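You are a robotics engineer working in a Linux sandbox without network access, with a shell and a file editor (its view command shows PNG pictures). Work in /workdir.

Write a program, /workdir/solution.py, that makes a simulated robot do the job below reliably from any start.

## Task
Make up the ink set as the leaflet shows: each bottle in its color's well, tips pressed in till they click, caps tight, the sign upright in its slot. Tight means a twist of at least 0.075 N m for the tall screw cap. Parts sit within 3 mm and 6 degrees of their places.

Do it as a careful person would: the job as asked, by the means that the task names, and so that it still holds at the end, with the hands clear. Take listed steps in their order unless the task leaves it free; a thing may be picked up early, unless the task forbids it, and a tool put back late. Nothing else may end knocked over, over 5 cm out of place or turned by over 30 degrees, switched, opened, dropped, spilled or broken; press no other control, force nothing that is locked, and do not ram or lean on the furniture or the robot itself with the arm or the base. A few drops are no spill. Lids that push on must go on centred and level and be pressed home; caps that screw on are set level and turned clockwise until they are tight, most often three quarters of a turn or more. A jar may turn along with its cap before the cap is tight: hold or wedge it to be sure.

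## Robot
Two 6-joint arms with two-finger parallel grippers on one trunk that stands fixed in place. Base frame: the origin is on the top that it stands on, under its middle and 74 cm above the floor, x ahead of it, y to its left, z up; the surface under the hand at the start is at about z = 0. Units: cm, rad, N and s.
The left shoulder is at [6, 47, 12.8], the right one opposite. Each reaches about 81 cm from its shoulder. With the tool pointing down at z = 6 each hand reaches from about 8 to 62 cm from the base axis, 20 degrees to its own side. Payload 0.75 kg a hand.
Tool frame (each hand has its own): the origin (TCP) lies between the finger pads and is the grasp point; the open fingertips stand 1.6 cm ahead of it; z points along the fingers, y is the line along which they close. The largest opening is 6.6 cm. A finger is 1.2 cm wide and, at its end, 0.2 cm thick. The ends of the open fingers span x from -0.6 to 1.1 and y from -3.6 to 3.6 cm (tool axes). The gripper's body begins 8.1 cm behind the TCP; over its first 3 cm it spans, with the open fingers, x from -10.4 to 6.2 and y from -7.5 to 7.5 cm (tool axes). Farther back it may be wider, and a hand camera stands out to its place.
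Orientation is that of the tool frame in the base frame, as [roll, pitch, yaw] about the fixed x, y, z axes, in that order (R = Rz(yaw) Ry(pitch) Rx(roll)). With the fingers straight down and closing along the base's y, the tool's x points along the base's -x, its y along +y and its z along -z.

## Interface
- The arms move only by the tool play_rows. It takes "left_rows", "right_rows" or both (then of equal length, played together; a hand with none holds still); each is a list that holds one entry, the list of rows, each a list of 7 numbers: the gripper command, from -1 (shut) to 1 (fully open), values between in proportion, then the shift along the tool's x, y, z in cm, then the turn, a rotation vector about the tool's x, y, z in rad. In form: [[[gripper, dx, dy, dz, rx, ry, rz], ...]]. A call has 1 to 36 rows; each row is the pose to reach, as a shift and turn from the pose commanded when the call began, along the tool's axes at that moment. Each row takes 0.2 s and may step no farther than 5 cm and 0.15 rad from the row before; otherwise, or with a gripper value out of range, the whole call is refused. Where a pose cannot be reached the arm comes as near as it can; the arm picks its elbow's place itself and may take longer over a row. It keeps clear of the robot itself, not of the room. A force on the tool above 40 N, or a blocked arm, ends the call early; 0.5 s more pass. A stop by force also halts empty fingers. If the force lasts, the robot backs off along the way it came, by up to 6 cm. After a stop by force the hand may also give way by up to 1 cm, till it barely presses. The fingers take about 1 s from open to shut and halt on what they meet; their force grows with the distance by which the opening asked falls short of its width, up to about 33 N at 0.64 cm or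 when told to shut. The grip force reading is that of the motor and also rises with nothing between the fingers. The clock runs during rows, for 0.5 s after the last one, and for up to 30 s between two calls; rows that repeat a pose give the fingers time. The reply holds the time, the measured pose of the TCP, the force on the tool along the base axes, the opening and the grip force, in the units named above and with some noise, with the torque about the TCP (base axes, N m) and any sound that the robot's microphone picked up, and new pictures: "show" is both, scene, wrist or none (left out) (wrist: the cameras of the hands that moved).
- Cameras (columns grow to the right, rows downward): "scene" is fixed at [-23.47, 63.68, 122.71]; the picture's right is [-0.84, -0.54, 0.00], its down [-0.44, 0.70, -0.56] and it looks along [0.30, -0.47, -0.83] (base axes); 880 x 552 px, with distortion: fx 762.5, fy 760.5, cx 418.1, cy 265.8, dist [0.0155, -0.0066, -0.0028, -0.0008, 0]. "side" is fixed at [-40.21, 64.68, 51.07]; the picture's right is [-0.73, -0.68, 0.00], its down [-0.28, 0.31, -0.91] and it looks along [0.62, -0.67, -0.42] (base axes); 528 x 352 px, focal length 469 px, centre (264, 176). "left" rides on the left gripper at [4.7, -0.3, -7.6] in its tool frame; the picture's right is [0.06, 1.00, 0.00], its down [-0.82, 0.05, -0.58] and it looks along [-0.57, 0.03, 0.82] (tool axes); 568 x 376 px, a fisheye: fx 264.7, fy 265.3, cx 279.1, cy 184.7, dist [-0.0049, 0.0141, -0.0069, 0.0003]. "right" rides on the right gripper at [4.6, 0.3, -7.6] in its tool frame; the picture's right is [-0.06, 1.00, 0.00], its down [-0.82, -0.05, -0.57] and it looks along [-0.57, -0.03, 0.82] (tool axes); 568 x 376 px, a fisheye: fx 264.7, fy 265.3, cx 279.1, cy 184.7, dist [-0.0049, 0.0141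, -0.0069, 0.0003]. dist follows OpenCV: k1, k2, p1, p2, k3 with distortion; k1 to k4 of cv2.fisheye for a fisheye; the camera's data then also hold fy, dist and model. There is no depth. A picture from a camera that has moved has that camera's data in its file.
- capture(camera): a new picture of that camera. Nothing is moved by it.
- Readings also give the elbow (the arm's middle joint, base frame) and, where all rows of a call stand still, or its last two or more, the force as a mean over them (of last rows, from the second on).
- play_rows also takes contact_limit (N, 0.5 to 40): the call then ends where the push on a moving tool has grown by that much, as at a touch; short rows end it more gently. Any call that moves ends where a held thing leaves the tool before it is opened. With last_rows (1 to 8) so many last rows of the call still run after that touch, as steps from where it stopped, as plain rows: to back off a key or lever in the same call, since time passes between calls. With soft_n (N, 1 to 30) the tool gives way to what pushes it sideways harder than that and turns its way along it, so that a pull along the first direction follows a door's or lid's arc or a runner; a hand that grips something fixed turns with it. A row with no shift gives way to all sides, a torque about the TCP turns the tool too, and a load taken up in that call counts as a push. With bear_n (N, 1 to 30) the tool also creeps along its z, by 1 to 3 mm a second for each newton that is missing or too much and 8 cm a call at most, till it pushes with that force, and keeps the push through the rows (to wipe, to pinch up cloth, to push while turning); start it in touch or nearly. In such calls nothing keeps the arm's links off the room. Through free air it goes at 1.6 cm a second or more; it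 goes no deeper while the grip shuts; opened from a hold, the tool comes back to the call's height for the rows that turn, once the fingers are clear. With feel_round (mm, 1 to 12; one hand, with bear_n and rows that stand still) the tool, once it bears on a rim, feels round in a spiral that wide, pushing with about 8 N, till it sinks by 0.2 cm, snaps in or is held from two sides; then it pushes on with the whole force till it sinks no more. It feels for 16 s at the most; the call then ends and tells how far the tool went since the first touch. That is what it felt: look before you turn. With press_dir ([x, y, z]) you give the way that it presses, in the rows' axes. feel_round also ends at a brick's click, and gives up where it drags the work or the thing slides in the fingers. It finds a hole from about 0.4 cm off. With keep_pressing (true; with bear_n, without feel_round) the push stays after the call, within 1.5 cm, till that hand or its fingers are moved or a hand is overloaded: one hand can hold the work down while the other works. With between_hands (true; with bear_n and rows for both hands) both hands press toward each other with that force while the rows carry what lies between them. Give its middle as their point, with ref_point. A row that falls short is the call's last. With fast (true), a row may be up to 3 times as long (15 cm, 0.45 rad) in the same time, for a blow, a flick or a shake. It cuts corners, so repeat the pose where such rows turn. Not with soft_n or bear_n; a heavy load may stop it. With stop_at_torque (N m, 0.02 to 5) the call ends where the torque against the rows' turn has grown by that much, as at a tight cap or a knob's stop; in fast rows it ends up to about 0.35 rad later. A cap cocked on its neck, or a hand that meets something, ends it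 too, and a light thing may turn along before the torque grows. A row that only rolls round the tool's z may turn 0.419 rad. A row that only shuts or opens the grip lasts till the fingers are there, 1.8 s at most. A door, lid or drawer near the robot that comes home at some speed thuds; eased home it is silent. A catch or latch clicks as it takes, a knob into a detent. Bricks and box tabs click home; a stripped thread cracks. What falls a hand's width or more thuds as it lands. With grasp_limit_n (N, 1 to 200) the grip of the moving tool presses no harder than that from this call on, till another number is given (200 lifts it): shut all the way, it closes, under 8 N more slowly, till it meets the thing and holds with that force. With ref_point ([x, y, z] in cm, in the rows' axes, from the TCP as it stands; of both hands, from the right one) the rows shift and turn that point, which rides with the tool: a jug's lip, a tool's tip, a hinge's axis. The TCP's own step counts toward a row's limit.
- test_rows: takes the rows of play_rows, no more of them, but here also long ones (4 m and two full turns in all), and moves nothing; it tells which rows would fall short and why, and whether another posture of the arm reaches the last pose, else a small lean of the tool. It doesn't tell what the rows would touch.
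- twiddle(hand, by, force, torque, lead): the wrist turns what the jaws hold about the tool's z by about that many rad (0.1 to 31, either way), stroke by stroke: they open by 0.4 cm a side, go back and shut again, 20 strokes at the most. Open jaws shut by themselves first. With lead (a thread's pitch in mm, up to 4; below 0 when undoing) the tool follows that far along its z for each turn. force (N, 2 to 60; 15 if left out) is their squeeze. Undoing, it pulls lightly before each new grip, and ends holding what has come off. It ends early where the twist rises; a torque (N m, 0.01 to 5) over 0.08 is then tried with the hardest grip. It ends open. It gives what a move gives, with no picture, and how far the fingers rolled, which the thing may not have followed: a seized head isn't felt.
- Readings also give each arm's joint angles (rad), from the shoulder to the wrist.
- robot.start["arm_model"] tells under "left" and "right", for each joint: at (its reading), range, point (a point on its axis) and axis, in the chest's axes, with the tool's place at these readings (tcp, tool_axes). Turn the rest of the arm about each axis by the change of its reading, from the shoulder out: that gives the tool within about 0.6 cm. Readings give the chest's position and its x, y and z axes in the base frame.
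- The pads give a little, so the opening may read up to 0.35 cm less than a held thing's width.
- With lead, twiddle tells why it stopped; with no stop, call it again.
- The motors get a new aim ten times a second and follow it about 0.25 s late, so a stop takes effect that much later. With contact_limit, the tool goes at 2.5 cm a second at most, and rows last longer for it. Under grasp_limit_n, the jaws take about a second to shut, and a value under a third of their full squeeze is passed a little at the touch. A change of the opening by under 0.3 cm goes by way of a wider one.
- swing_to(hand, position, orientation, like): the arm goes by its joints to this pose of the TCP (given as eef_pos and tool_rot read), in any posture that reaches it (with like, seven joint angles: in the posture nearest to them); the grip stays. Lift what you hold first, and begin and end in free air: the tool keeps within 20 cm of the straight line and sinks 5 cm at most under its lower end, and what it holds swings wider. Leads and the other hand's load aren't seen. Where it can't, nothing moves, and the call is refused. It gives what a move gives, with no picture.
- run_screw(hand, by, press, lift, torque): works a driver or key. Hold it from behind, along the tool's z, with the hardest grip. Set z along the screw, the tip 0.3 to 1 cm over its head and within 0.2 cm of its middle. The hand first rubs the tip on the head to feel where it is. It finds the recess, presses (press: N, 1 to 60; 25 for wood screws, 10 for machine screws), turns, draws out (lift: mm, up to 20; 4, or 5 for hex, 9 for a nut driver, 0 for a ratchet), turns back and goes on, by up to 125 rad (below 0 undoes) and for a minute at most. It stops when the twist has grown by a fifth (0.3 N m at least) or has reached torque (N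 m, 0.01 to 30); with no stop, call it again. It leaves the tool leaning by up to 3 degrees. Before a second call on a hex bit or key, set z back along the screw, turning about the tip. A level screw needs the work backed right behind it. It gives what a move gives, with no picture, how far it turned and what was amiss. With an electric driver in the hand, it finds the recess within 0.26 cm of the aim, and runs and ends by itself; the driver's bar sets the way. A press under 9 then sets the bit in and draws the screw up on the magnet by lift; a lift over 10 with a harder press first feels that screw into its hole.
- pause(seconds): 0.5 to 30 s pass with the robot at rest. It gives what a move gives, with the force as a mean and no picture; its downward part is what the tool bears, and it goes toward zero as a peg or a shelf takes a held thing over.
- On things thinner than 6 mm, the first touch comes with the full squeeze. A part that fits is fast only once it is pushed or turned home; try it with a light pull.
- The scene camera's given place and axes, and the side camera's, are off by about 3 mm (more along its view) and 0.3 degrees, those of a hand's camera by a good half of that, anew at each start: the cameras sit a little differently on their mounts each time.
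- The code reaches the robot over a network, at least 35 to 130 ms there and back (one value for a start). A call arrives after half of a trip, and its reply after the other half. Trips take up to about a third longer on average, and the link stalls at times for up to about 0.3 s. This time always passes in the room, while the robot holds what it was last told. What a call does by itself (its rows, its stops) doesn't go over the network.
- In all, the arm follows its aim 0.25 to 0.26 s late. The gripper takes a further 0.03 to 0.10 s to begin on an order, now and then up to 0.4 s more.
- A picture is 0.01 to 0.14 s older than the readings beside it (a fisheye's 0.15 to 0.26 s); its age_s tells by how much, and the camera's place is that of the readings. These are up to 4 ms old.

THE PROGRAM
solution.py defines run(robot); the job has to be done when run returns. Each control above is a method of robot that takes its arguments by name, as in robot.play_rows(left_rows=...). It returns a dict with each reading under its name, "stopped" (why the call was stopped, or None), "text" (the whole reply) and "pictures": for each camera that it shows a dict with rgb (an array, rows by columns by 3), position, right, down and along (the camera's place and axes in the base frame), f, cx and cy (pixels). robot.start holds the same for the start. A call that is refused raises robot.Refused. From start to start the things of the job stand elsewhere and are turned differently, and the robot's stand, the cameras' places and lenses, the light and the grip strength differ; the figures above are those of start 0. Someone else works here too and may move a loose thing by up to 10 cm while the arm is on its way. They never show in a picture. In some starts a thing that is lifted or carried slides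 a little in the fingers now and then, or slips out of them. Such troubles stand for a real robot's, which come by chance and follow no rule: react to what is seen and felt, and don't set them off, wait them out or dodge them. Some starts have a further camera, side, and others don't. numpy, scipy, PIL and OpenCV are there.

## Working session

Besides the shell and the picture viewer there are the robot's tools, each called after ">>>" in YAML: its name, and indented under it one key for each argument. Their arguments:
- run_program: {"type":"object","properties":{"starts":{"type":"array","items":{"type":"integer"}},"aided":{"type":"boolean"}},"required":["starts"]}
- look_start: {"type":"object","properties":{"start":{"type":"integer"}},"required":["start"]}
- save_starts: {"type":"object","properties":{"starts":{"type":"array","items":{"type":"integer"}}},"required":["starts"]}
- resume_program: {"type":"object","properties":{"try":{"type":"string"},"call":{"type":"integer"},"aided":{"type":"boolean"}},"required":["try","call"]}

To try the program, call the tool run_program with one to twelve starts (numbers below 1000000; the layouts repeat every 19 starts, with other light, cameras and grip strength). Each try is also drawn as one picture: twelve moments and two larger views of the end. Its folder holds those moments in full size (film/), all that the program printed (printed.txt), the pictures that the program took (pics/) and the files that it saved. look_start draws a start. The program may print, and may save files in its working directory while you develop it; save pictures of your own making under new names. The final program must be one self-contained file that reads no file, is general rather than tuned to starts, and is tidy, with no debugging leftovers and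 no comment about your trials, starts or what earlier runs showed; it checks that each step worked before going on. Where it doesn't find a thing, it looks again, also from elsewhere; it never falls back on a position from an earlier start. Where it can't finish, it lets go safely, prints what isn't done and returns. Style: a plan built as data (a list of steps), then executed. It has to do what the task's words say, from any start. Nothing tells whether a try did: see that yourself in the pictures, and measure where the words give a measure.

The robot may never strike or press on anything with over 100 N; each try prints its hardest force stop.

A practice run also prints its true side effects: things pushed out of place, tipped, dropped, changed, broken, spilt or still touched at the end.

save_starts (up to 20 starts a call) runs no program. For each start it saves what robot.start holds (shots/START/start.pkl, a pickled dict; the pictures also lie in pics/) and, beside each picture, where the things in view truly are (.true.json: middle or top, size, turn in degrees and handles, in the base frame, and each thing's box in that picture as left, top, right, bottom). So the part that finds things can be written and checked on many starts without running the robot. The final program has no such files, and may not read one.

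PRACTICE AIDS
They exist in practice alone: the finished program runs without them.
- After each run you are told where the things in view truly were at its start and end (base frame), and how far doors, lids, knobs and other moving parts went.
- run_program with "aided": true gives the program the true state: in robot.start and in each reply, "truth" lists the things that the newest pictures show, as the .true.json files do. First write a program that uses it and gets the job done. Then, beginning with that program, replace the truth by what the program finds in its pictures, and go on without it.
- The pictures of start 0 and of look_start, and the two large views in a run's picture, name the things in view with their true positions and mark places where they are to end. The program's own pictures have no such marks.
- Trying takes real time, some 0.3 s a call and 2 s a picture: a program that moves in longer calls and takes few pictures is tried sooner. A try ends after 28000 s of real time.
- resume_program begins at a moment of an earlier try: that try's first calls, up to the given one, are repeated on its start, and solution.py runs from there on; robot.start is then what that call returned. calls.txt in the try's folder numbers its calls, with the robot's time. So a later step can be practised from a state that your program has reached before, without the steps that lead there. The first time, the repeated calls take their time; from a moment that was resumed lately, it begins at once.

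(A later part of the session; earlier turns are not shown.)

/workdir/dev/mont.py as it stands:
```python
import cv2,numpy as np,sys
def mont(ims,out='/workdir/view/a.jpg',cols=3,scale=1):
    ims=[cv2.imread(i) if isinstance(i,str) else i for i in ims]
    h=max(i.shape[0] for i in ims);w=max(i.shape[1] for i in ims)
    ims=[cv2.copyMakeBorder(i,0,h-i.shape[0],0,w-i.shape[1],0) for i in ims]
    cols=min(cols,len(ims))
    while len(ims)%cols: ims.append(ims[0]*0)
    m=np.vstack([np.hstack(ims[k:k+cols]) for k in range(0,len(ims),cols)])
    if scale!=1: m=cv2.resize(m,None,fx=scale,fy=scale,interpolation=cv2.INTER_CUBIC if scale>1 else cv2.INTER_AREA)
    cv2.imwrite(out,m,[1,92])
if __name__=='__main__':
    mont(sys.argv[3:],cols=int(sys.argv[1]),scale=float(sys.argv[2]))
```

```bash
cd /workdir/dev; cat src/p3_vision.py
```

```text
# ---------------------------------------------------------------------------------------------
# Pictures: cameras, colours, and fitting a model's edges to them
# ---------------------------------------------------------------------------------------------

class View:
    """One picture with the pose of its camera."""

    def __init__(self, picture, pose, balance, solids=()):
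        self.pose, self.solids = pose, list(solids)
        self.focal = np.array([picture["f"], picture.get("fy", picture["f"])], float)
        self.centre = np.array([picture["cx"], picture["cy"]], float)
        self.fisheye = picture.get("model") == "fisheye"
        self.dist = np.array(picture.get("dist", np.zeros(5)), float)
        self.image = cv2.GaussianBlur((picture["rgb"] * balance).astype(np.float32), (0, 0), 0.8)
        self.free = np.ones(self.image.shape[:2], np.float32)
        if self.fisheye:
            rows, columns = np.indices(self.free.shape)
            self.free[np.hypot(columns - self.centre[0], rows - self.centre[1]) > 1.06 * self.focal[0]] = 0

    @property
    def eye(self):
        return self.pose[:3, 3]

    def grain(self):
        """Direction of the edge at each pixel as a doubled angle, with a length that fades for faint edges."""
        dx, dy = (cv2.Sobel(self.image, -1, *order, scale=1 / 8) for order in ((1, 0), (0, 1)))
        xx, yy, xy = (dx * dx).sum(-1), (dy * dy).sum(-1), (dx * dy).sum(-1)
        noise = 4 + 6 * np.percentile((xx + yy)[self.free > 0], 30)
        return np.dstack([xx - yy, 2 * xy]) / (xx + yy + np.float32(noise))[..., None]

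    def project(self, points):
        x, y, z = np.moveaxis((np.asarray(points, float) - self.eye) @ self.pose[:3, :3], -1, 0)
        k = self.dist
        if self.fisheye:
            radius = np.hypot(x, y) + 1e-9
            angle = np.arctan2(radius, z)
            gain = angle * np.polyval([*k[3::-1], 1], angle ** 2) / radius
            flat = x * gain, y * gain
        else:
            x, y = np.clip([x / np.maximum(z, 1), y / np.maximum(z, 1)], -1.5, 1.5)
            r2 = x * x + y * y
            gain = np.polyval([k[4], k[1], k[0], 1], r2)
            flat = (x * gain + 2 * k[2] * x * y + k[3] * (r2 + 2 * x * x),
                    y * gain + 2 * k[3] * x * y + k[2] * (r2 + 2 * y * y))
        return np.stack(flat, -1) * self.focal + self.centre

    def scale(self, points):
        """Pixels per cm at these points."""
        return self.focal[0] / np.linalg.norm(points - self.eye, axis=-1)

    def blockers(self, others):
        solids = self.solids + list(others)
        return Obstacles(solids) if solids else None

    def sees(self, points, blockers):
        seen = sample(self.free, self.project(points)) > 0.9
        if blockers:
            seen[seen] = ~blockers.hide(self.eye, points[seen])
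        return seen

    def whiten(self):
        """Take out the camera's colour cast by the white of the tray.  Gives the gains used."""
        lanes = [(x, y) for x in (-6.3, 0) for y in np.arange(-10, 10.1, 0.5)]
        lanes += [(x, y) for y in (-9.8, -3.5, 3.5, 9.8) for x in np.arange(-6.5, 6.1, 0.5)]
        colours = sample(self.image, self.project(np.c_[lanes, np.full(len(lanes), TRAY_Z)]))
        colours = colours[is_pale(colours) & (colours.min(1) > 70) & (colours.max(1) < 245)]
        white = np.median(colours, axis=0) if len(colours) > 15 else np.ones(3)
        self.image *= white.mean() / white
        return white.mean() / white

    def cover(self, outline):
        """Rule out the part of the picture within a closed line of points."""
        dense = np.vstack([np.linspace(a, b, 12) for a, b in zip(outline, np.roll(outline, -1, 0))])
        polygon = [np.round(self.project(dense)).astype(np.int32)]
        cv2.fillPoly(self.free, polygon, 0)
        cv2.polylines(self.free, polygon, True, 0, 3)


def camera_pose(picture):
    u, _, v = np.linalg.svd(np.array([picture["right"], picture["down"], picture["along"]], float).T)
    pose = shift(*picture["position"])
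    pose[:3, :3] = u @ v
    return pose


def sample(image, pixels):
    """Values of an image at fractional pixels of any array shape; zero outside it."""
    count, width = pixels.size // 2, 512
    grid = np.zeros((count // width + 1, width, 2), np.float32)
    grid.reshape(-1, 2)[:count] = pixels.reshape(-1, 2)
    values = cv2.remap(image, grid, None, cv2.INTER_LINEAR)
    return values.reshape((-1,) + image.shape[2:])[:count].reshape(pixels.shape[:-1] + image.shape[2:])


def to_hsv(rgb):
    row = np.ascontiguousarray(rgb, np.float32).reshape(1, -1, 3)
    hsv = cv2.cvtColor(row, cv2.COLOR_RGB2HSV) if row.size else row
    return np.moveaxis(hsv.reshape(rgb.shape), -1, 0)


def has_hue(rgb, hue, width, saturation):
    h, s, v = to_hsv(rgb)
    return (np.abs(wrapped(h - hue, 360)) < width) & (s > saturation) & (v > 20)


def hue_direction(hue):
    rgb = cv2.cvtColor(np.float32([[[hue, 1, 1]]]), cv2.COLOR_HSV2RGB).ravel()
    return unit(rgb - rgb.mean())


def is_pale(rgb):
    return (rgb.min(-1) > 0.68 * rgb.max(-1)) & (rgb.max(-1) > 50)


def is_grey(rgb):
    return rgb.min(-1) > 0.66 * rgb.max(-1)


def is_wood(rgb):
    return has_hue(rgb, 35, 13, 0.22) & (rgb[..., 0] > 50)


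def is_table(rgb):
    return (rgb[..., 2] > np.maximum(0.88 * rgb[..., 0], 50)) & (rgb[..., 2] < 1.6 * rgb[..., 0])


def is_dark(rgb):
    return rgb.max(-1) < 100


def is_anything(rgb):
    return rgb.max(-1) > 0


# Points on a model's edges with their outward directions, the colour direction in which the inside
# exceeds the outside, and tests for the colours on the two sides.
Edges = namedtuple("Edges", "points normals contrast inside outside")
Fit = namedtuple("Fit", "pose covariance found share")
LIGHTER, BLUER = unit([1, 1, 1]), unit([-0.8, 0, 1])
ANY_CHANGE = unit([v for v in itertools.product((-1, 0, 1), repeat=3) if any(v)])


def edge_normals(points, along, outward, eye):
    normals = unit(np.cross(along, points - eye))
    return normals * np.sign((normals * outward).sum(-1))[:, None]


def find_edges(view, edges, pixels, directions, reach):
    """For each point, whether a fitting edge lies within reach pixels of it, and how far out."""
    span = np.ceil(reach.max()) + 3
    steps = np.arange(-span, span + 0.1, 0.5)
    line = pixels[:, None] + directions[:, None] * steps[:, None]
    colours, free = sample(view.image, line), sample(view.free, line) > 0.9
    drop = ((colours[:, :-2] - colours[:, 2:]) @ np.atleast_2d(edges.contrast).T).max(-1)
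    before, peak, after = drop[:, 4:-6], drop[:, 5:-5], drop[:, 6:-4]
    offsets = steps[6:-6]
    good = (peak > 2.5) & (peak >= before) & (peak >= after) & (np.abs(offsets) <= reach[:, None])
    good &= edges.inside(colours[:, 2:-10]) & edges.outside(colours[:, 12:]) & free[:, 4:-8] & free[:, 10:-2]
    best = np.arange(len(pixels)), (good * peak * np.exp(-(offsets / reach[:, None]) ** 2)).argmax(1)
    bend = before[best] - 2 * peak[best] + after[best]
    return good[best], offsets[best[1]] + 0.25 * (before[best] - after[best]) / np.minimum(bend, -1e-6)


def fit_pose(views, model, pose, pivot, spread, others=(), narrowing=(1, 0.6, 0.35, 0.15, 0.05)):
    """Move a pose until the model's edges lie on those of the pictures.

    model(eye) gives the edges seen from a point, both in the model's frame.  The columns of spread
    are the independent twists about the pivot by which the pose is likely to be off.
    """
    anchor = shift(*pivot)
    carried = inverse(anchor) @ pose
    amounts = np.zeros(spread.shape[1])
    information = prior = np.eye(len(amounts))
    found = visible = 0
    sights = [(view, view.blockers(others)) for view in views]
    for share in narrowing:
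        rows, offsets, reaches, visible = [np.zeros((0, len(amounts)))], [[]], [[]], 0
        middle = pivot + spread[:3] @ amounts
        for view, blockers in sights:
            for edges in model(apply(inverse(pose), view.eye)):
                points, normals = apply(pose, edges.points), edges.normals @ pose[:3, :3].T
                pixels = view.project(points)
                seen = view.sees(points, blockers)
                if not seen.any():
                    continue
                points, normals, pixels = points[seen], normals[seen], pixels[seen]
                slope = (view.project(points + 0.01 * normals) - pixels) / 0.01
                row = np.c_[normals, np.cross(points - middle, normals)] @ spread
                row *= np.linalg.norm(slope, axis=1)[:, None]
                reach = 1.8 + share * np.minimum(2.5 * np.linalg.norm(row, axis=1), 14)
                good, offset = find_edges(view, edges, pixels, unit(slope), reach)
                rows.append(row[good])
                offsets.append(offset[good])
                reaches.append(reach[good])
                visible += len(points)
        rows, reaches = np.vstack(rows), np.concatenate(reaches)
        goals = np.concatenate(offsets) + rows @ amounts
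        for softness in (0.6, 0.4, 0.3, 0.3, 0.3):
            weighted = rows.T / (1 + ((goals - rows @ amounts) / (softness * reaches)) ** 2) ** 2
            information = prior + weighted @ rows
            amounts = np.linalg.solve(information, weighted @ goals)
        found = int((np.abs(goals - rows @ amounts) < 1.2).sum())
        pose = nudged(anchor, spread @ amounts) @ carried
    return Fit(pose, spread @ np.linalg.solve(information, spread.T), found, found / max(visible, 1))


def rectangle_edges(eye, corners, bottom, top, step, facing=1):
    """Outline of an upright block, or with facing = -1 of an upright shaft, as points and normals."""
    points, normals = [], []
    for axis, end in itertools.product((0, 1), (0, 1)):
        low, high = corners[:, 1 - axis]
        along, outward = np.eye(3)[1 - axis], np.eye(3)[axis] * (2 * end - 1) * facing
        ahead = (eye[axis] - corners[end, axis]) * outward[axis]
        line = np.outer(np.linspace(low + 0.35, high - 0.35, int((high - low) / step)), along)
        line[:, axis], line[:, 2] = corners[end, axis], bottom if ahead > 0 else top
        wall = ahead * (top - bottom) / ((line - eye) ** 2).sum(1)
        line = line[(wall < 0.002) | (wall > 0.018)]  # a sliver of wall blurs its two edges into one
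        points.append(line)
        normals.append(edge_normals(line, along, outward, eye))
    return np.vstack(points), np.vstack(normals)


def station_edges(eye):
    edges = [Edges(*rectangle_edges(eye, TRAY, BOARD_Z, TRAY_Z, 0.7), BLUER, is_pale, is_wood),
             Edges(*rectangle_edges(eye, BOARD, 0, BOARD_Z, 1.0), unit([1, 0, -1]), is_wood, is_table)]
    for colour in COLOURS.values():
        def painted(rgb, colour=colour):
            return has_hue(rgb, colour.hue, colour.width, 0.4)
        outlines = [rectangle_edges(eye, np.add(colour.well, [[-half], [half]]), TRAY_Z, WELL_Z, 0.45, facing)
                    for half, facing in ((WELL_OUTSIDE, 1), (WELL_INSIDE, -1))]
        edges.append(Edges(*map(np.vstack, zip(*outlines)), hue_direction(colour.hue), painted, is_pale))
    return edges


def best_well_match(view, poses):
    """Of many guesses at the tray's pose, the one that puts the rims on their colours, and how well."""
    rim = np.array([(x, y, 0) for x, y in itertools.product((-1.7, 0, 1.7), repeat=2) if x or y])
    scores = np.zeros(len(poses))
    for colour in COLOURS.values():
        paint = has_hue(view.image, colour.hue, colour.width, 0.58 if colour.hue < 60 else 0.42)
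        paint = cv2.GaussianBlur(paint.astype(np.float32), (0, 0), 2.5)
        points = np.einsum("nij,pj->npi", poses[:, :3, :3], rim + (*colour.well, WELL_Z)) + poses[:, None, :3, 3]
        scores += np.sqrt(sample(paint, view.project(points)).mean(1)) / len(COLOURS)
    return poses[scores.argmax()], scores.max()


# The outline of a finger as the hand's camera sees it, y counted from the finger's pad.
FINGER_OUTLINE = np.array([[1.92, 2.86, -4.0], [0.9, 0, 1.63], [-0.137, 0, 1.638], [-2.478, 0.592, -5.5]])
FINGER_ROOT = np.array([[-3.2, 0.3, -5.6], [-4, 0.3, -7.5], [-4, 9, -9.5], [2.7, 9, -8.5], [2.75, 7, -4.2], [2.75, 3.1, -4.6]])


def finger_edges(opening):
    def model(eye):
        points, normals = [], []
        for side in (-1, 1):
            corners = (FINGER_OUTLINE + Y * opening / 2) * (1, side, 1)
            spans = np.linspace(0.35, 0.95, 12), np.linspace(0.25, 0.75, 6), np.linspace(0.05, 0.85, 14)
            for start, end, span in zip(corners, corners[1:], spans):
                line = start + np.outer(span, end - start)
                points.append(line)
                normals.append(edge_normals(line, end - start, line - corners.mean(0), eye))
        return [Edges(np.vstack(points), np.vstack(normals), -LIGHTER, is_dark, is_anything)]
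    return model


def ring_edges(eye, radius, z, facing=1):
    points = circle(radius, z, int(10 + 22 * radius))
    outward = unit(points * (1, 1, 0)) * facing
    return points, edge_normals(points, np.cross(Z, outward), outward, eye)


def meets_profile(profile, eye, points):
    """Whether the lines of sight through these points meet a round body."""
    rays = points[:, None] + unit(points - eye)[:, None] * np.arange(-4, 4, 0.15)[:, None]
    radii, heights = np.transpose(profile)
    return (np.hypot(rays[..., 0], rays[..., 1]) < np.interp(rays[..., 2], heights, radii, 0, 0)).any(1)


def profile_edges(profile, eye):
    """Outline of a round body as points and normals."""
    corners = np.array(profile, float)
    faces = unit(np.diff(corners, axis=0)[:, ::-1] * (1, -1))
    points, normals = [], []
    for start, end, (out, up), before in zip(corners[1:], corners[2:], faces[1:], faces):
        if before[0] * up - before[1] * out > 0:
            ring = circle(*start, int(10 + 22 * start[0]))
            radial = unit(ring * (1, 1, 0))
            below, above = radial * before[0] + Z * before[1], radial * out + Z * up
            rim = ((eye - ring) * below).sum(1) * ((eye - ring) * above).sum(1) < 0
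            points.append(ring[rim])
            normals.append(edge_normals(ring, np.cross(Z, radial), below + above, eye)[rim])
        cosine = (start[0] - up * (eye[2] - start[1]) / (out + 1e-9)) / (np.hypot(*eye[:2]) + 1e-9)
        for angle in heading(eye) + np.arccos(cosine) * np.array([-1, 1]) if abs(cosine) < 1 else ():
            axes = np.array([[np.cos(angle), np.sin(angle), 0], Z])
            count = round(np.linalg.norm(np.cross((end - start) @ axes, unit(eye))) / 0.22)
            points.append((start + np.outer((np.arange(count) + 0.5) / max(count, 1), end - start)) @ axes)
            normals.append(np.tile((out, up) @ axes, (count, 1)))
    points, normals = np.vstack(points), np.vstack(normals)
    clear = ~meets_profile(profile, eye, points + 0.08 * normals)
    return points[clear], normals[clear]


def box_edges(low, high, eye, step=0.25):
    """Outline of a block as points and normals."""
    bounds = np.array([low, high], float)
    front = np.array([eye < bounds[0], eye > bounds[1]])
    points, normals = [], []
    for axis, first, second in itertools.product(range(3), (0, 1), (0, 1)):
        a, b = (axis + 1) % 3, (axis + 2) % 3
        if front[first, a] != front[second, b]:
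            along = np.eye(3)[axis]
            count = int(np.linalg.norm(np.cross(along, unit(eye - bounds.mean(0)))) * (high[axis] - low[axis]) / step)
            line = np.outer(np.linspace(low[axis], high[axis], count + 2)[1:-1], along)
            line[:, a], line[:, b] = bounds[first, a], bounds[second, b]
            points.append(line)
            normals.append(edge_normals(line, along, line - bounds.mean(0), eye))
    return np.vstack(points), np.vstack(normals)


def tip_edges(eye):
    return [Edges(*profile_edges(TIP.profile, eye), ANY_CHANGE, is_grey, is_anything)]


def cap_edges(eye):
    return [Edges(*profile_edges(CAP.profile, eye), -LIGHTER, is_dark, is_anything)]


def bottle_edges(colour):
    def inked(rgb):
        return has_hue(rgb, colour.hue, colour.width + 4, 0.3)

    def model(eye):
        tint = hue_direction(colour.hue)
        points, normals = box_edges((-1.27, -1.27, 0.15), (1.27, 1.27, 3.9), eye)
        clear = ~meets_profile([(1.2, 4.4), (0.9, 4.9), (0.9, 6.2)], eye, points + 0.1 * normals)
        edges = [Edges(points[clear], normals[clear], [tint, unit(tint - LIGHTER)], inked, is_anything),
                 Edges(*profile_edges(BOTTLE.profile, eye), ANY_CHANGE, is_grey, is_anything)]
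        if unit(eye - Z * BOTTLE.height)[2] > 0.4:
            edges.append(Edges(*ring_edges(eye, 0.57, BOTTLE.height, -1), LIGHTER, is_grey, is_anything))
        return edges
    return model
```

```bash
cd /workdir/dev; cat src/p4_finding.py src/p5_arm.py
```

```text
# ---------------------------------------------------------------------------------------------
# Finding parts
# ---------------------------------------------------------------------------------------------

def relative_change(inside, outside):
    return (inside - outside) / (np.maximum(inside, outside).mean(-1, keepdims=True) + 25)


def cap_contrast(inside, outside):
    return np.clip(-relative_change(inside, outside).mean(-1) / 0.45, 0, 1) * is_dark(inside) * is_plain(inside)


def tip_contrast(inside, outside):
    change = relative_change(inside, outside)
    return np.clip(np.maximum(change.mean(-1) / 0.15, (change[..., 2] - change[..., 0]) / 0.2), 0, 1) * is_white(inside)


def bottle_contrast(colour):
    def contrast(inside, outside):
        hue, saturation, _ = to_hsv(inside)
        inked = (np.abs(wrapped(hue - colour.hue, 360)) < colour.width) * np.clip(saturation / 0.2 - 1.2, 0, 1)
        return np.clip(np.linalg.norm(relative_change(inside, outside), axis=-1) / 0.3, 0, 1) * inked
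    return contrast


def is_white(rgb):
    return is_pale(rgb) & (rgb[..., 2] > 0.82 * rgb[..., 0])


def is_plain(rgb):
    return np.ptp(rgb, axis=-1) < 12 + 0.3 * rgb.max(-1)


class Part:
    def __init__(self, kind, colour=None):
        self.kind, self.colour = kind, colour
        self.pose = None
        self.edges = bottle_edges(COLOURS[colour]) if kind is BOTTLE else {"tip": tip_edges, "cap": cap_edges}[kind.name]
        self.contrast = bottle_contrast(COLOURS[colour]) if kind is BOTTLE else {"tip": tip_contrast, "cap": cap_contrast}[kind.name]


def blob_scores(views, part, cells, others):
    """For each spot, how well something of the part's size and colour stands out there in all views."""
    points = np.c_[cells, floor_height(cells) + part.kind.radius + 0.3]
    total, weights = np.zeros(len(cells)), np.full(len(cells), 4.0)
    for view in views:
        seen = np.flatnonzero(view.scale(points) > 4)
        seen = seen[view.sees(points[seen], view.blockers(others))]
        pixels, scale = view.project(points[seen]), view.scale(points[seen])
        spokes = part.kind.radius * scale[:, None, None] * circle(1, 0, 12)[:, :2]
        inside = sample(view.image, pixels[:, None] + 0.4 * spokes[:, ::2]).mean(1, keepdims=True)
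        contrast = part.contrast(inside, sample(view.image, pixels[:, None] + 1.8 * spokes))
        total[seen] += scale * np.sort(np.minimum(contrast[:, :6], contrast[:, 6:]))[:, 1:4].mean(1)
        weights[seen] += scale
    return total / weights


def outline_scores(views, model, pose, offsets, others):
    """How well a model's outline shows with the pose shifted by each offset, and how much of it is in sight."""
    total, weight = np.zeros(len(offsets)), 0.0
    for view in views:
        outlines, blockers = model(apply(inverse(pose), view.eye)), view.blockers(others)
        worth = min(view.scale(pose[:3, 3]), 20) / sum(len(edges.points) for edges in outlines)
        for edges in outlines:
            points, normals = apply(pose, edges.points), edges.normals @ pose[:3, :3].T
            seen = view.sees(points, blockers)
            points, normals = points[seen], normals[seen]
            outward = unit(view.project(points + 0.01 * normals) - view.project(points))
            doubled = np.c_[outward[:, 0] ** 2 - outward[:, 1] ** 2, 2 * outward.prod(1)]
            pixels = view.project(points + offsets[:, None])
            match = (sample(view.grain, pixels) * doubled).sum(-1)
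            total += worth * np.where(edges.inside(sample(view.image, pixels - 2 * outward)), match, 0).sum(1)
            weight += worth * len(points)
    return total / (weight + 2), weight


def square_grid(reach, step):
    line = np.arange(-reach, reach + step / 2, step)
    return np.array(list(itertools.product(line, line, [0.0])))


Sighting = namedtuple("Sighting", "pose score weight")


def middle_of(kind, pose):
    return apply(pose, Z * kind.height / 2)


def best_of(views, part, poses, offsets, others):
    best = Sighting(poses[0], -1, 0)
    for pose in poses:
        scores, weight = outline_scores(views, part.edges, pose, offsets, others)
        if scores.max() > best.score:
            best = Sighting(shift(*offsets[scores.argmax()]) @ pose, scores.max(), weight)
    return best


def refined(views, part, pose, others, doubt=0.2):
    """Fit a part that rests about at this pose."""
    spread = np.diag([doubt, doubt, 0.04, 0, 0, 0.12])
    fit = fit_pose(views, part.edges, pose, middle_of(part.kind, pose), spread, others)
    return best_of(views, part, [fit.pose], np.zeros((1, 3)), others)


def examine(views, part, spot, others):
    """The resting pose near a spot in which the part fits the pictures best."""
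    point = np.array([[*spot, floor_height(spot) + part.kind.radius]])
    views = [view for view in views if view.sees(point, view.blockers(others))[0]]
    views = sorted(views, key=lambda view: -view.scale(point[0]))[:5]
    upright = [standing(*spot, yaw) for yaw in np.arange(0, 1.5, np.pi / 8 if part.kind is BOTTLE else 2)]
    fallen = [lying(part.kind, *spot, yaw) for yaw in np.arange(0, 3 if part.kind is CAP else 6, np.pi / 8)]
    offsets = square_grid(part.kind.height / 3.2, 0.25)
    guesses = [best_of(views[:3], part, poses, offsets, others).pose for poses in (upright, fallen)]
    return [refined(views, part, pose, others) for pose in guesses]


def peaks(scores, cells, apart, least):
    scores = scores.copy()
    while scores.max(initial=0) > least:
        best = cells[scores.argmax()]
        yield best, scores.max()
        scores[np.linalg.norm(cells - best, axis=1) < apart] = 0


# ---------------------------------------------------------------------------------------------
# An arm: kinematics, self-calibration, and moves that allow for the joints' friction
# ---------------------------------------------------------------------------------------------

WAIST, SHOULDER, ELBOW, FOREARM, WRIST, ROLL = range(6)
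UPPER_ARM, FOREARM_LENGTH, HAND_LENGTH = (5.955, 0, 30.0), 30.0, 19.97
JOINT_LOW = np.array([-1.2, -1.3, 0.31, -2.0, 0.25, -2.95])
JOINT_HIGH = np.array([2.4, 1.2, 2.9, 2.0, 2.16, 2.95])
WIDEST = 6.6

# How far the true arm is likely to differ from its readings: the six joints' zeros, the place of its
# foot, the place and turn of its tool, and the sag of shoulder and elbow.
ERROR_SPREAD = np.r_[[0.02, 0.012, 0.012, 0.05, 0.05, 0.04], [0.8, 0.8, 0.4], [0.12] * 3, [0.003] * 3, [0.012] * 2]
POSE_NOISE = np.r_[[0.04] * 3, [0.002] * 3]

# The hand in the tool frame.  A finger is given by cuts across it: z, x from and to, and y from and to,
# counted from its pad.  Behind the fingers come the rail, the two cameras and the body.
FINGER = np.array([[1.63, -0.2, 0.92, 0, 0.25], [0.9, -0.45, 1.1, 0.03, 0.5], [0, -0.75, 1.35, 0.12, 0.95],
                   [-1, -1.1, 1.6, 0.2, 1.45], [-2, -1.45, 1.9, 0.3, 1.9], [-3, -1.8, 2.2, 0.3, 2.4],
                   [-4, -2.15, 2.5, 0.3, 2.9], [-5, -2.5, 2.8, 0.3, 3.6], [-6.2, -2.6, 2.8, 0.3, 3.6]])
HAND_BLOCKS = [((-2, -7.5, -10), (2.6, 7.5, -7)), ((3.5, -1.4, -9.5), (6.2, 1.4, -7)),
               ((-11.3, -2.5, -13), (-4, 2.5, -8.1)), ((-4, -2.8, -22), (2.2, 2.8, -10))]


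def skin(low, high, step=1.4):
    grid = np.array(list(itertools.product(*(np.linspace(a, b, int((b - a) / step) + 2) for a, b in zip(low, high)))))
    return grid[((grid == low) | (grid == high)).any(1)]


HAND_POINTS = np.vstack([skin(*corners) for corners in HAND_BLOCKS])
FINGER_POINTS = np.unique(np.vstack([skin((x0, y0, z), (x1, y1, z), 1.0) for z, x0, x1, y0, y1 in FINGER]), axis=0)


def both_fingers(points, opening):
    return [(points + Y * opening / 2) * (1, side, 1) for side in (-1, 1)]


class Arm:
    def __init__(self, robot, side, base):
        self.robot, self.side, self.base = robot, side, base
        self.sign = 1 if side == "right" else -1
        self.shoulder = np.add(robot.start["arm_model"][side]["point"][1], robot.start["chest position"])
        self.errors, self.covariance = np.zeros(len(ERROR_SPREAD)), np.diag(ERROR_SPREAD ** 2)
        self.balance = np.ones(3)
        self.asked_opening = WIDEST
        self.note(robot.start)
        self.aim = self.q - self.slack(self.q).mean(0)
        self.mount = inverse(self.nominal(self.q)) @ camera_pose(robot.start["pictures"][side])

    # Kinematics

    def links(self, q):
        """Frames of the elbow, the wrist and the tool in the robot's base frame."""
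        elbow = shift(*self.shoulder) @ turn(Z * self.sign * q[WAIST]) @ turn(Y * q[SHOULDER]) @ shift(*UPPER_ARM)
        wrist = elbow @ turn(Y * q[ELBOW]) @ shift(z=FOREARM_LENGTH)
        tool = wrist @ turn(Z * self.sign * q[FOREARM]) @ turn(Y * q[WRIST]) @ turn(Z * self.sign * q[ROLL])
        return elbow, wrist, tool @ shift(z=HAND_LENGTH)

    def nominal(self, q):
        return self.links(q)[2]

    def tool_at(self, q, errors=None):
        """Where the tool truly is in the world at these joint readings."""
        e = self.errors if errors is None else errors
        angles = q + e[:6]
        forearm = np.sin(q[SHOULDER] + q[ELBOW])
        angles[SHOULDER] += e[15] * (np.sin(q[SHOULDER] + 0.2) + 0.6 * forearm - 1)
        angles[ELBOW] += e[16] * (forearm - 1)
        return self.base @ shift(*e[6:9]) @ self.nominal(angles) @ shift(*e[9:12]) @ turn(e[12:15])

    @property
    def tool(self):
        return self.tool_at(self.q)

    def foot(self):
        place = self.base @ shift(*self.shoulder[:2]) @ shift(*self.errors[6:8])
        return [post(10.5, 0, 1.5, place), post(7.5, 0, 8, place), post(5, 0, 15, place)]

    def limbs(self):
        elbow, wrist, _ = (apply(self.base, frame[:3, 3]) for frame in self.links(self.q))
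        return [rod(apply(self.base, self.shoulder), elbow, 6), rod(elbow, wrist, 5)]

    def hand(self):
        return [block((-11.5, -7.5, -14), (6.5, 7.5, -6), self.tool), block((-4, -6, -23), (3, 6, 2), self.tool)]

    def nominal_joints(self, pose):
        x, y, z = pose[:3, 3] - HAND_LENGTH * pose[:3, 2] - self.shoulder
        upper, crook = np.linalg.norm(UPPER_ARM), np.arctan2(UPPER_ARM[0], UPPER_ARM[2])
        cosine = (x * x + y * y + z * z - upper ** 2 - FOREARM_LENGTH ** 2) / (2 * upper * FOREARM_LENGTH)
        bend, bearing = np.arccos(np.clip(cosine, -1, 1)), np.arctan2(y, x)
        slope = np.arctan2(np.hypot(x, y), z)
        slope -= np.arctan2(FOREARM_LENGTH * np.sin(bend), upper + FOREARM_LENGTH * np.cos(bend))
        m = (turn(Z * bearing) @ turn(Y * (slope + bend))).T @ pose
        return np.array([self.sign * bearing, slope - crook, bend + crook, self.sign * np.arctan2(m[1, 2], m[0, 2]),
                         np.arccos(np.clip(m[2, 2], -1, 1)), self.sign * np.arctan2(m[2, 1], -m[2, 0])])

    def joints_for(self, tool):
        """The joint readings that truly bring the tool to this pose, or None if it is out of reach."""
        q = self.nominal_joints(inverse(self.base @ shift(*self.errors[6:9])) @ tool
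                                @ inverse(shift(*self.errors[9:12]) @ turn(self.errors[12:15]))) - self.errors[:6]
        forearm = np.sin(q[SHOULDER] + q[ELBOW])
        q[ELBOW] -= self.errors[16] * (forearm - 1)
        q[SHOULDER] -= self.errors[15] * (np.sin(q[SHOULDER] + 0.2) + 0.6 * forearm - 1)
        inside = (q > JOINT_LOW).all() and (q < JOINT_HIGH).all()
        return q if inside else None

    # Moves

    @staticmethod
    def slack(q):
        """By how much each joint rests beyond its aim after it has moved up, and down, in angle."""
        stretch = np.sin(q[SHOULDER] + 0.2) + np.sin(q[SHOULDER] + q[ELBOW])
        return np.array([[-2.3, 8 * stretch - 10, 1, -3, -3, -3], [2.3, 22 * stretch + 7, 10, 3, 3, 3]]) / 1000

    def note(self, reply):
        """Take in a reply.  The tool's pose is read more finely than the joints, so it refines them."""
        self.reply = reply
        self.opening = reply[f"{self.side}_opening"]
        coarse = np.delete(reply[f"{self.side}_joint angles"], 2)
        pose = shift(*reply[f"{self.side}_eef_pos"])
        pose[:3, :3] = Rotation.from_euler("xyz", reply[f"{self.side}_tool_rot"]).as_matrix()
        weights = np.repeat([1 / 0.008, 1 / 0.0004], 3)
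        rows = pose_jacobian(self.nominal, coarse) * weights[:, None]
        miss = twist_between(self.nominal(coarse), pose) * weights
        self.q = coarse + np.linalg.solve(rows.T @ rows + np.eye(6) / 0.001 ** 2, rows.T @ miss)

    def play(self, aims, rest=0, **options):
        """Send the motors through these aims.  Tells whether the robot went all the way."""
        steps, last = [], self.aim
        for aim in aims:
            twist = twist_between(self.nominal(last), self.nominal(aim))
            count = int(max(np.linalg.norm(twist[:3]) / 4.6, np.linalg.norm(twist[3:]) / 0.142)) + 1
            steps += list(np.linspace(last, aim, count + 1)[1:])
            last = aim
        steps += [last] * rest
        while steps:
            batch, steps = steps[:36], steps[36:]
            origin = inverse(self.nominal(self.aim))
            moves = [origin @ self.nominal(aim) for aim in batch]
            rows = [np.r_[2 * self.asked_opening / WIDEST - 1, move[:3, 3], rotvec(move)].tolist() for move in moves]
            reply = self.robot.play_rows(**{f"{self.side}_rows": [rows]}, **({} if steps else options))
            self.aim = batch[-1]
            self.note(reply)
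            if reply["stopped"] or any("out of reach" in key for key in reply):
                self.aim = self.q - self.slack(self.q).mean(0)
                return False
        return True

    def follow(self, path, rest=0, **options):
        """Move through these joint readings in free air, and learn from where the joints come to rest."""
        aims, last, aim = [], self.q, self.aim
        for q in path:
            rising, falling = self.slack(q)
            aim = np.where(q > last + 1e-6, q - rising, np.where(q < last - 1e-6, q - falling, aim))
            aims.append(aim)
            last = q
        moved = aims[-1] != self.aim
        done = self.play(aims, rest, **options)
        if done:
            miss = self.q - path[-1]
            self.aim = self.aim + moved * (miss - 0.6 * np.clip(miss, -0.006, 0.006))
        return done

    def line_to(self, goal, start=None, step=3.0):
        """Joint readings along the joints' straight way to a goal."""
        start = self.q if start is None else start
        poses = [self.nominal(q) for q in np.linspace(start, goal, 5)]
        twists = np.array([twist_between(*pair) for pair in zip(poses, poses[1:])])
        length = max(np.linalg.norm(twists[:, :3], axis=1).max() / step, np.linalg.norm(twists[:, 3:], axis=1).max() / 0.135)
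        return list(np.linspace(start, goal, int(4 * length) + 2)[1:])

    def set_jaws(self, opening, **options):
        self.asked_opening = float(np.clip(opening, 0, WIDEST))
        return self.play([self.aim], **options)

    # The hand's camera

    def calibrate_mount(self, picture):
        """Find how the camera sits on its mount from where the empty fingers show."""
        view = View(picture, self.mount, self.balance)
        fit = fit_pose([view], finger_edges(self.opening), np.eye(4), np.zeros(3), np.eye(6)[:, :3] * 0.17)
        if fit.share > 0.5:
            self.mount = inverse(fit.pose) @ self.mount
        return fit.share > 0.5

    def view(self, picture, solids, others):
        """Place a picture by the station's edges in it, which also refines the arm's calibration."""
        slopes = pose_jacobian(lambda errors: self.tool_at(self.q, errors) @ self.mount, self.errors)
        doubt = slopes @ self.covariance @ slopes.T + np.diag(POSE_NOISE ** 2)
        expected = self.tool @ self.mount
        view = View(picture, expected, self.balance, solids)
        for outline in both_fingers(np.vstack([FINGER_OUTLINE, FINGER_ROOT]), self.opening):
            view.cover(apply(self.tool, outline))
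        if np.trace(doubt[3:, 3:]) > 0.03 ** 2:
            angles = np.radians(np.arange(-9, 9.1, 1.0))
            guesses = np.array([nudged(self.tool, np.r_[0, 0, 0, spin]) @ inverse(self.tool)
                                for spin in itertools.product(angles, angles, angles[::2])])
            view.pose = inverse(best_well_match(view, guesses)[0]) @ expected
            self.balance = self.balance * view.whiten()
        fit = fit_pose([view], station_edges, np.eye(4), view.eye, np.linalg.cholesky(doubt), others)
        view.pose = inverse(fit.pose) @ view.pose
        gain = self.covariance @ slopes.T @ np.linalg.inv(doubt)
        self.errors = self.errors + gain @ twist_between(expected, view.pose)
        self.covariance = self.covariance - gain @ (doubt - fit.covariance) @ gain.T
        TRACE("view", self.side, fit.found, round(fit.share, 2), twist_between(self.tool, view.pose @ inverse(self.mount)) * np.repeat([1, 57], 3), twist_between(expected, view.pose) * np.repeat([1, 57], 3))
        return view
```

```bash
cd /workdir/dev; cat build.py lib.py t.py x1.py x3.py; ls src
```

```text
import glob,sys,re
src=''.join(open(f).read() for f in sorted(glob.glob('/workdir/dev/src/p*.py')))
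if sys.argv[1:]==['final']:
    src=''.join(l for l in src.splitlines(True) if 'TRACE(' not in l).rstrip()+'\n'
else:
    src+=''.join(open(f).read() for f in sys.argv[1:])+open('/workdir/dev/harness.py').read()
compile(src,'s','exec');open('/workdir/solution.py','w').write(src);print(len(src.splitlines()),'lines')
import glob,pickle,sys,os,time
for f in glob.glob('/workdir/view/[ab].jpg'): os.remove(f)
for f in sorted(glob.glob('/workdir/dev/src/p*.py')): exec(compile(open(f).read(),f,'exec'))
from mont import mont
from alltrue import things
np.set_printoptions(precision=3,suppress=True,linewidth=200)
def start(s): return pickle.load(open(f'/workdir/shots/{s}/start.pkl','rb'))
TRACE=print
def log(run):
    f=open(glob.glob(f'/workdir/runs/{run}*/log.pkl')[0],'rb');out=[]
    while True:
        try: out.append(pickle.load(f))
        except Exception: return out
def rect(v,origin,u,w,ur,wr,res,grid=1,gain=1.):
    a,b=np.meshgrid(np.arange(*ur,res),np.arange(wr[1],wr[0],-res));P=np.array(origin)+a[...,None]*u+b[...,None]*w
    im=np.ascontiguousarray(np.clip(sample(v.image,v.project(P))*gain,0,255).astype(np.uint8)[...,::-1])
    for x in np.arange(np.ceil(ur[0]/grid)*grid,ur[1],grid):
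        for y in np.arange(np.ceil(wr[0]/grid)*grid,wr[1],grid): cv2.circle(im,(int(round((x-ur[0])/res)),int(round((wr[1]-y)/res))),2 if x==0 or y==0 else 1,(0,255,0),-1)
    return im
def fixed_view(s,n='scene'):
    o=start(s);sg=[t for t in things(s) if 'sign' in t['name']][0]['centre'];base=shift(14.3-sg[0],-sg[1])
    pic=o['pictures'][n];v=View(pic,base@camera_pose(pic),np.ones(3));w=tray_white(v);v=View(pic,v.pose,w.mean()/w)
    f=fit_pose([v],station_edges,np.eye(4),np.zeros(3),np.diag([.8,.8,.5,.006,.006,.006]));v.pose=inverse(f.pose)@v.pose;v.base=base;return v

def survey(s):
    V,D,F,base,cal=pickle.load(open(f'/workdir/runs/020_start{s}/x.pkl','rb'));return V,D,F,base,cal
def true_parts(s):
    T={}
    for n,kw,r in log(f'020_start{s}'):
        for t in r.get('truth') or []:
            k=[k for k in T if k[0]==t['name'] and np.linalg.norm(np.subtract(k[1],t['centre']))<1.5]
            T[k[0] if k else (t['name'],tuple(t['centre']))]=t
    T=list(T.values());sg=[t for t in T if 'sign' in t['name']][0]['centre'];off=np.array([np.round((sg[0]-3.7)/5)*5+3.7-14.3,sg[1],0])
    return [(t['name'],t['centre']-off,t['yaw'],t['tilt']) for t in T]
def draw(v,items,zoom=4,size=110,gain=1.,centre=None):
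    """crop round the first item, with model edges"""
    P=[]
    for model,pose in items:
        P+=[v.project(apply(pose,e.points)) for e in model(apply(inverse(pose),v.eye))]
    c=(np.vstack(P).max(0)+np.vstack(P).min(0))/2 if centre is None else v.project(centre)
    g=np.stack(np.meshgrid(*[np.arange(size*zoom)/zoom-size/2]*2),-1)+c
    im=np.ascontiguousarray(np.clip(sample(v.image,g)*gain+(sample(v.free,g)<.9)[...,None]*np.array([0,0,60]),0,255).astype(np.uint8)[...,::-1])
    for k,Q in enumerate(P):
        for p in (Q-c+size/2)*zoom: cv2.circle(im,tuple(int(round(x)) for x in p),1,[(0,255,0),(0,0,255),(255,255,0),(255,0,255)][k%4],-1)
    return im
def hand_view(rec,balance=np.ones(3)):
    tag,pic,pose,m,o=rec;v=View(pic,m,balance)
    for s in(-1,1): v.cover((np.vstack([FINGER_OUTLINE,FINGER_ROOT])+Y*o/2)*(1,s,1))
    v.pose=pose;return v

def replay(s):
    """views of a survey run, recalibrated"""
    global TRACE
    TRACE=lambda *a:None
    V,D,F,base,cal=survey(s)
    class Rb: start=log(f'020_start{s}')[0][2]
    A={k:Arm(Rb,k,base) for k in('left','right')};home=np.array([.1,-.45,1.9,0,1.6,0])
    for a in A.values(): a.calibrate_mount(Rb.start['pictures'][a.side]);a.q=home
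    fixed=moved(base,MAST)+A['left'].foot()+A['right'].foot()+FIXTURES[3:4]+moved(shift(HOLDER_X,0,1.2)@turn(Y*.05),SIGN.solids);vs=[]
    for rec,(side,q) in zip(V,D):
        for a in A.values(): a.q=home
        a=A[side];a.q=q;vs.append(a.view(rec[1],fixed+A['left'].limbs()+A['right'].limbs(),[]))
    for a in A.values(): a.q=home
    for n,pic in F.items():
        v=View(pic,base@camera_pose(pic),np.ones(3),fixed+[x for a in A.values() for x in a.limbs()+a.hand()]);v.whiten()
        f=fit_pose([v],station_edges,np.eye(4),np.zeros(3),np.diag([.8,.8,.5,.006,.006,.006]));v.pose=inverse(f.pose)@v.pose;vs.append(v)
    return vs,base,fixed
from lib import *
for s in map(int,sys.argv[1:]):
    vs,base,fixed=replay(s);T=true_parts(s);t=time.time()
    xs,ys=np.arange(-32,34,.4),np.arange(-52,52,.4);cells=np.stack(np.meshgrid(xs,ys),-1).reshape(-1,2)
    cells=cells[Obstacles(FIXTURES+fixed).distances(np.c_[cells,np.full(len(cells),.1)]).min(0)>.6]
    others=[];print('==',s)
    for p,cnt in [(Part(BOTTLE,c),1) for c in COLOURS]+[(Part(CAP),6),(Part(TIP),6)]:
        if others: cells=cells[Obstacles(others).distances(np.c_[cells,floor_height(cells)+1]).min(0)>.6]
        S=blob_scores(vs,p,cells,others);R=[]
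        for c,sc in itertools.islice(peaks(S,cells,2.5,.08),2*cnt+1):
            g=examine(vs,p,c,others);k=int(g[1].score>g[0].score);m=middle_of(p.kind,g[k].pose)
            tt=min([x for x in T if p.kind.name in x[0] and (p.colour or '') in x[0]],key=lambda x:np.linalg.norm(x[1]-m));e=np.linalg.norm(tt[1]-m)
            R.append((g[k].score,g[k].pose,f"{sc*100:.0f}:{g[k].score*100:.0f}/{g[1-k].score*100:.0f}"+'UL'[k]+(f"({e*10:.0f}{'!' if k!=(tt[3]>20) else ''})" if e<2.5 else '')))
        R.sort(key=lambda r:-r[0]);others+=[x for r in R[:cnt] for x in moved(r[1],p.kind.solids)]
        print(p.colour or p.kind.name,*[r[2] for r in R[:cnt+1+cnt//3]],end=' | ' if p.colour and p.colour!='purple' else '\n')
    print(round(time.time()-t))
def tool_pose(p,facing,tilt=0): return shift(*p)@turn(Z*facing)@turn(Y*(np.pi-tilt))
def setup(robot):
    pic=robot.start['pictures']['scene'];v=View(pic,camera_pose(pic),np.ones(3))
    poses=np.array([shift(x,y) for x in np.arange(18,44,.7) for y in np.arange(-14,14,.7)])
    p,sc=best_well_match(v,poses);f=fit_pose([v],station_edges,p,p[:3,3],np.diag([.8,.8,.3,.005,.005,.05]))
    base=inverse(shift(*f.pose[:2,3]));A={s:Arm(robot,s,base) for s in('left','right')}
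    for a in A.values():
        a.calibrate_mount(robot.start['pictures'][a.side]);a.home=np.array([.1,-.45,1.9,0,1.6,0]);a.follow(a.line_to(a.home))
    for a in A.values():
        for p,fa,t in (((-5,-8*a.sign,19),1.,0),((-5,-3*a.sign,16),-.2,.1),((-2,-10*a.sign,17),2.2,.35)):
            look(a,tool_pose(p,fa*a.sign,t))
        a.follow(a.line_to(a.home))
    return A,base
VIEWS=[]
def look(a,T=None,tag=''):
    if T is None: a.play([a.aim],show='wrist')
    else: a.follow(a.line_to(a.joints_for(T)),2,show='wrist')
    v=a.view(a.reply['pictures'][a.side]);VIEWS.append((tag,a.reply['pictures'][a.side],v.pose,a.mount,a.opening));return v
import pickle,sys,glob
sys.path.insert(0,'/workdir/dev')
from alltrue import things
OFF=np.array([34.44,0,0])
def truth(a,name,near=None):
    t=a.reply.get('truth') or []
    if isinstance(t,dict): t=t.get('things',t)
    c=[x for x in t if name in x['name']]
    if not c: return None
    near=a.tool[:3,3] if near is None else near
    x=min(c,key=lambda x:np.linalg.norm(x['centre']-OFF-near));return x['centre']-OFF,x['yaw'],x['tilt']
def save(A,tag):
    st={s:{k:v for k,v in a.__dict__.items() if k not in('robot','reply')} for s,a in A.items()}
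    pickle.dump(st,open(f'state_{tag}.pkl','wb'));pickle.dump(VIEWS,open('views.pkl','wb'));print('saved',tag,_rec.n)
def load(robot,run,tag):
    st=pickle.load(open(glob.glob(f'/workdir/runs/{run}*/state_{tag}.pkl')[0],'rb'));A={}
    for s,d in st.items():
        a=A[s]=Arm.__new__(Arm);a.__dict__.update(d);a.robot=robot;a.note(robot.start)
    return A
UP=np.eye(6)[1]
def travel(a,T,lift=.25,**kw):
    q=a.joints_for(T) if T.shape==(4,4) else T
    a.follow(a.line_to(a.q-UP*lift)+a.line_to(q-UP*lift,a.q-UP*lift)+a.line_to(q,q-UP*lift),1,**kw)
def glide(a,T,step=1.,rest=1,**kw):
    S=a.tool;tw=twist_between(S,T);n=int(np.linalg.norm(tw[:3])/step)+1
    return a.follow([a.joints_for(nudged(S,tw*(i+1)/n)) for i in range(n)],rest,**kw)
def trim(a,T,tol=.03,n=6):
    for i in range(n):
        e=twist_between(a.tool,T);TRACE('trim',e*np.repeat([10,57],3))
        if np.hypot(*e[:2])<tol: break
        J=pose_jacobian(a.tool_at,a.q)[:2][:,[3,4]];d=np.linalg.solve(J,e[:2]);d[np.abs(d)<.0008]=0
        q=a.q.copy();q[[3,4]]+=d;a.follow([q],1)
def tell(a,tag,name=None,T=None):
    r=a.reply;s=a.side
    print(_rec.n,tag,a.tool[:3,3] if T is None else twist_between(T,a.tool)*np.repeat([10,57],3),'F',r[s+'_wrist_force'],'open',a.opening,r[s+'_gripper_force'],truth(a,name) if name else '',r['stopped'] or '',r.get('sound',''))
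p1_geometry.py
p2_models.py
p3_vision.py
p4_finding.py
p5_arm.py
```

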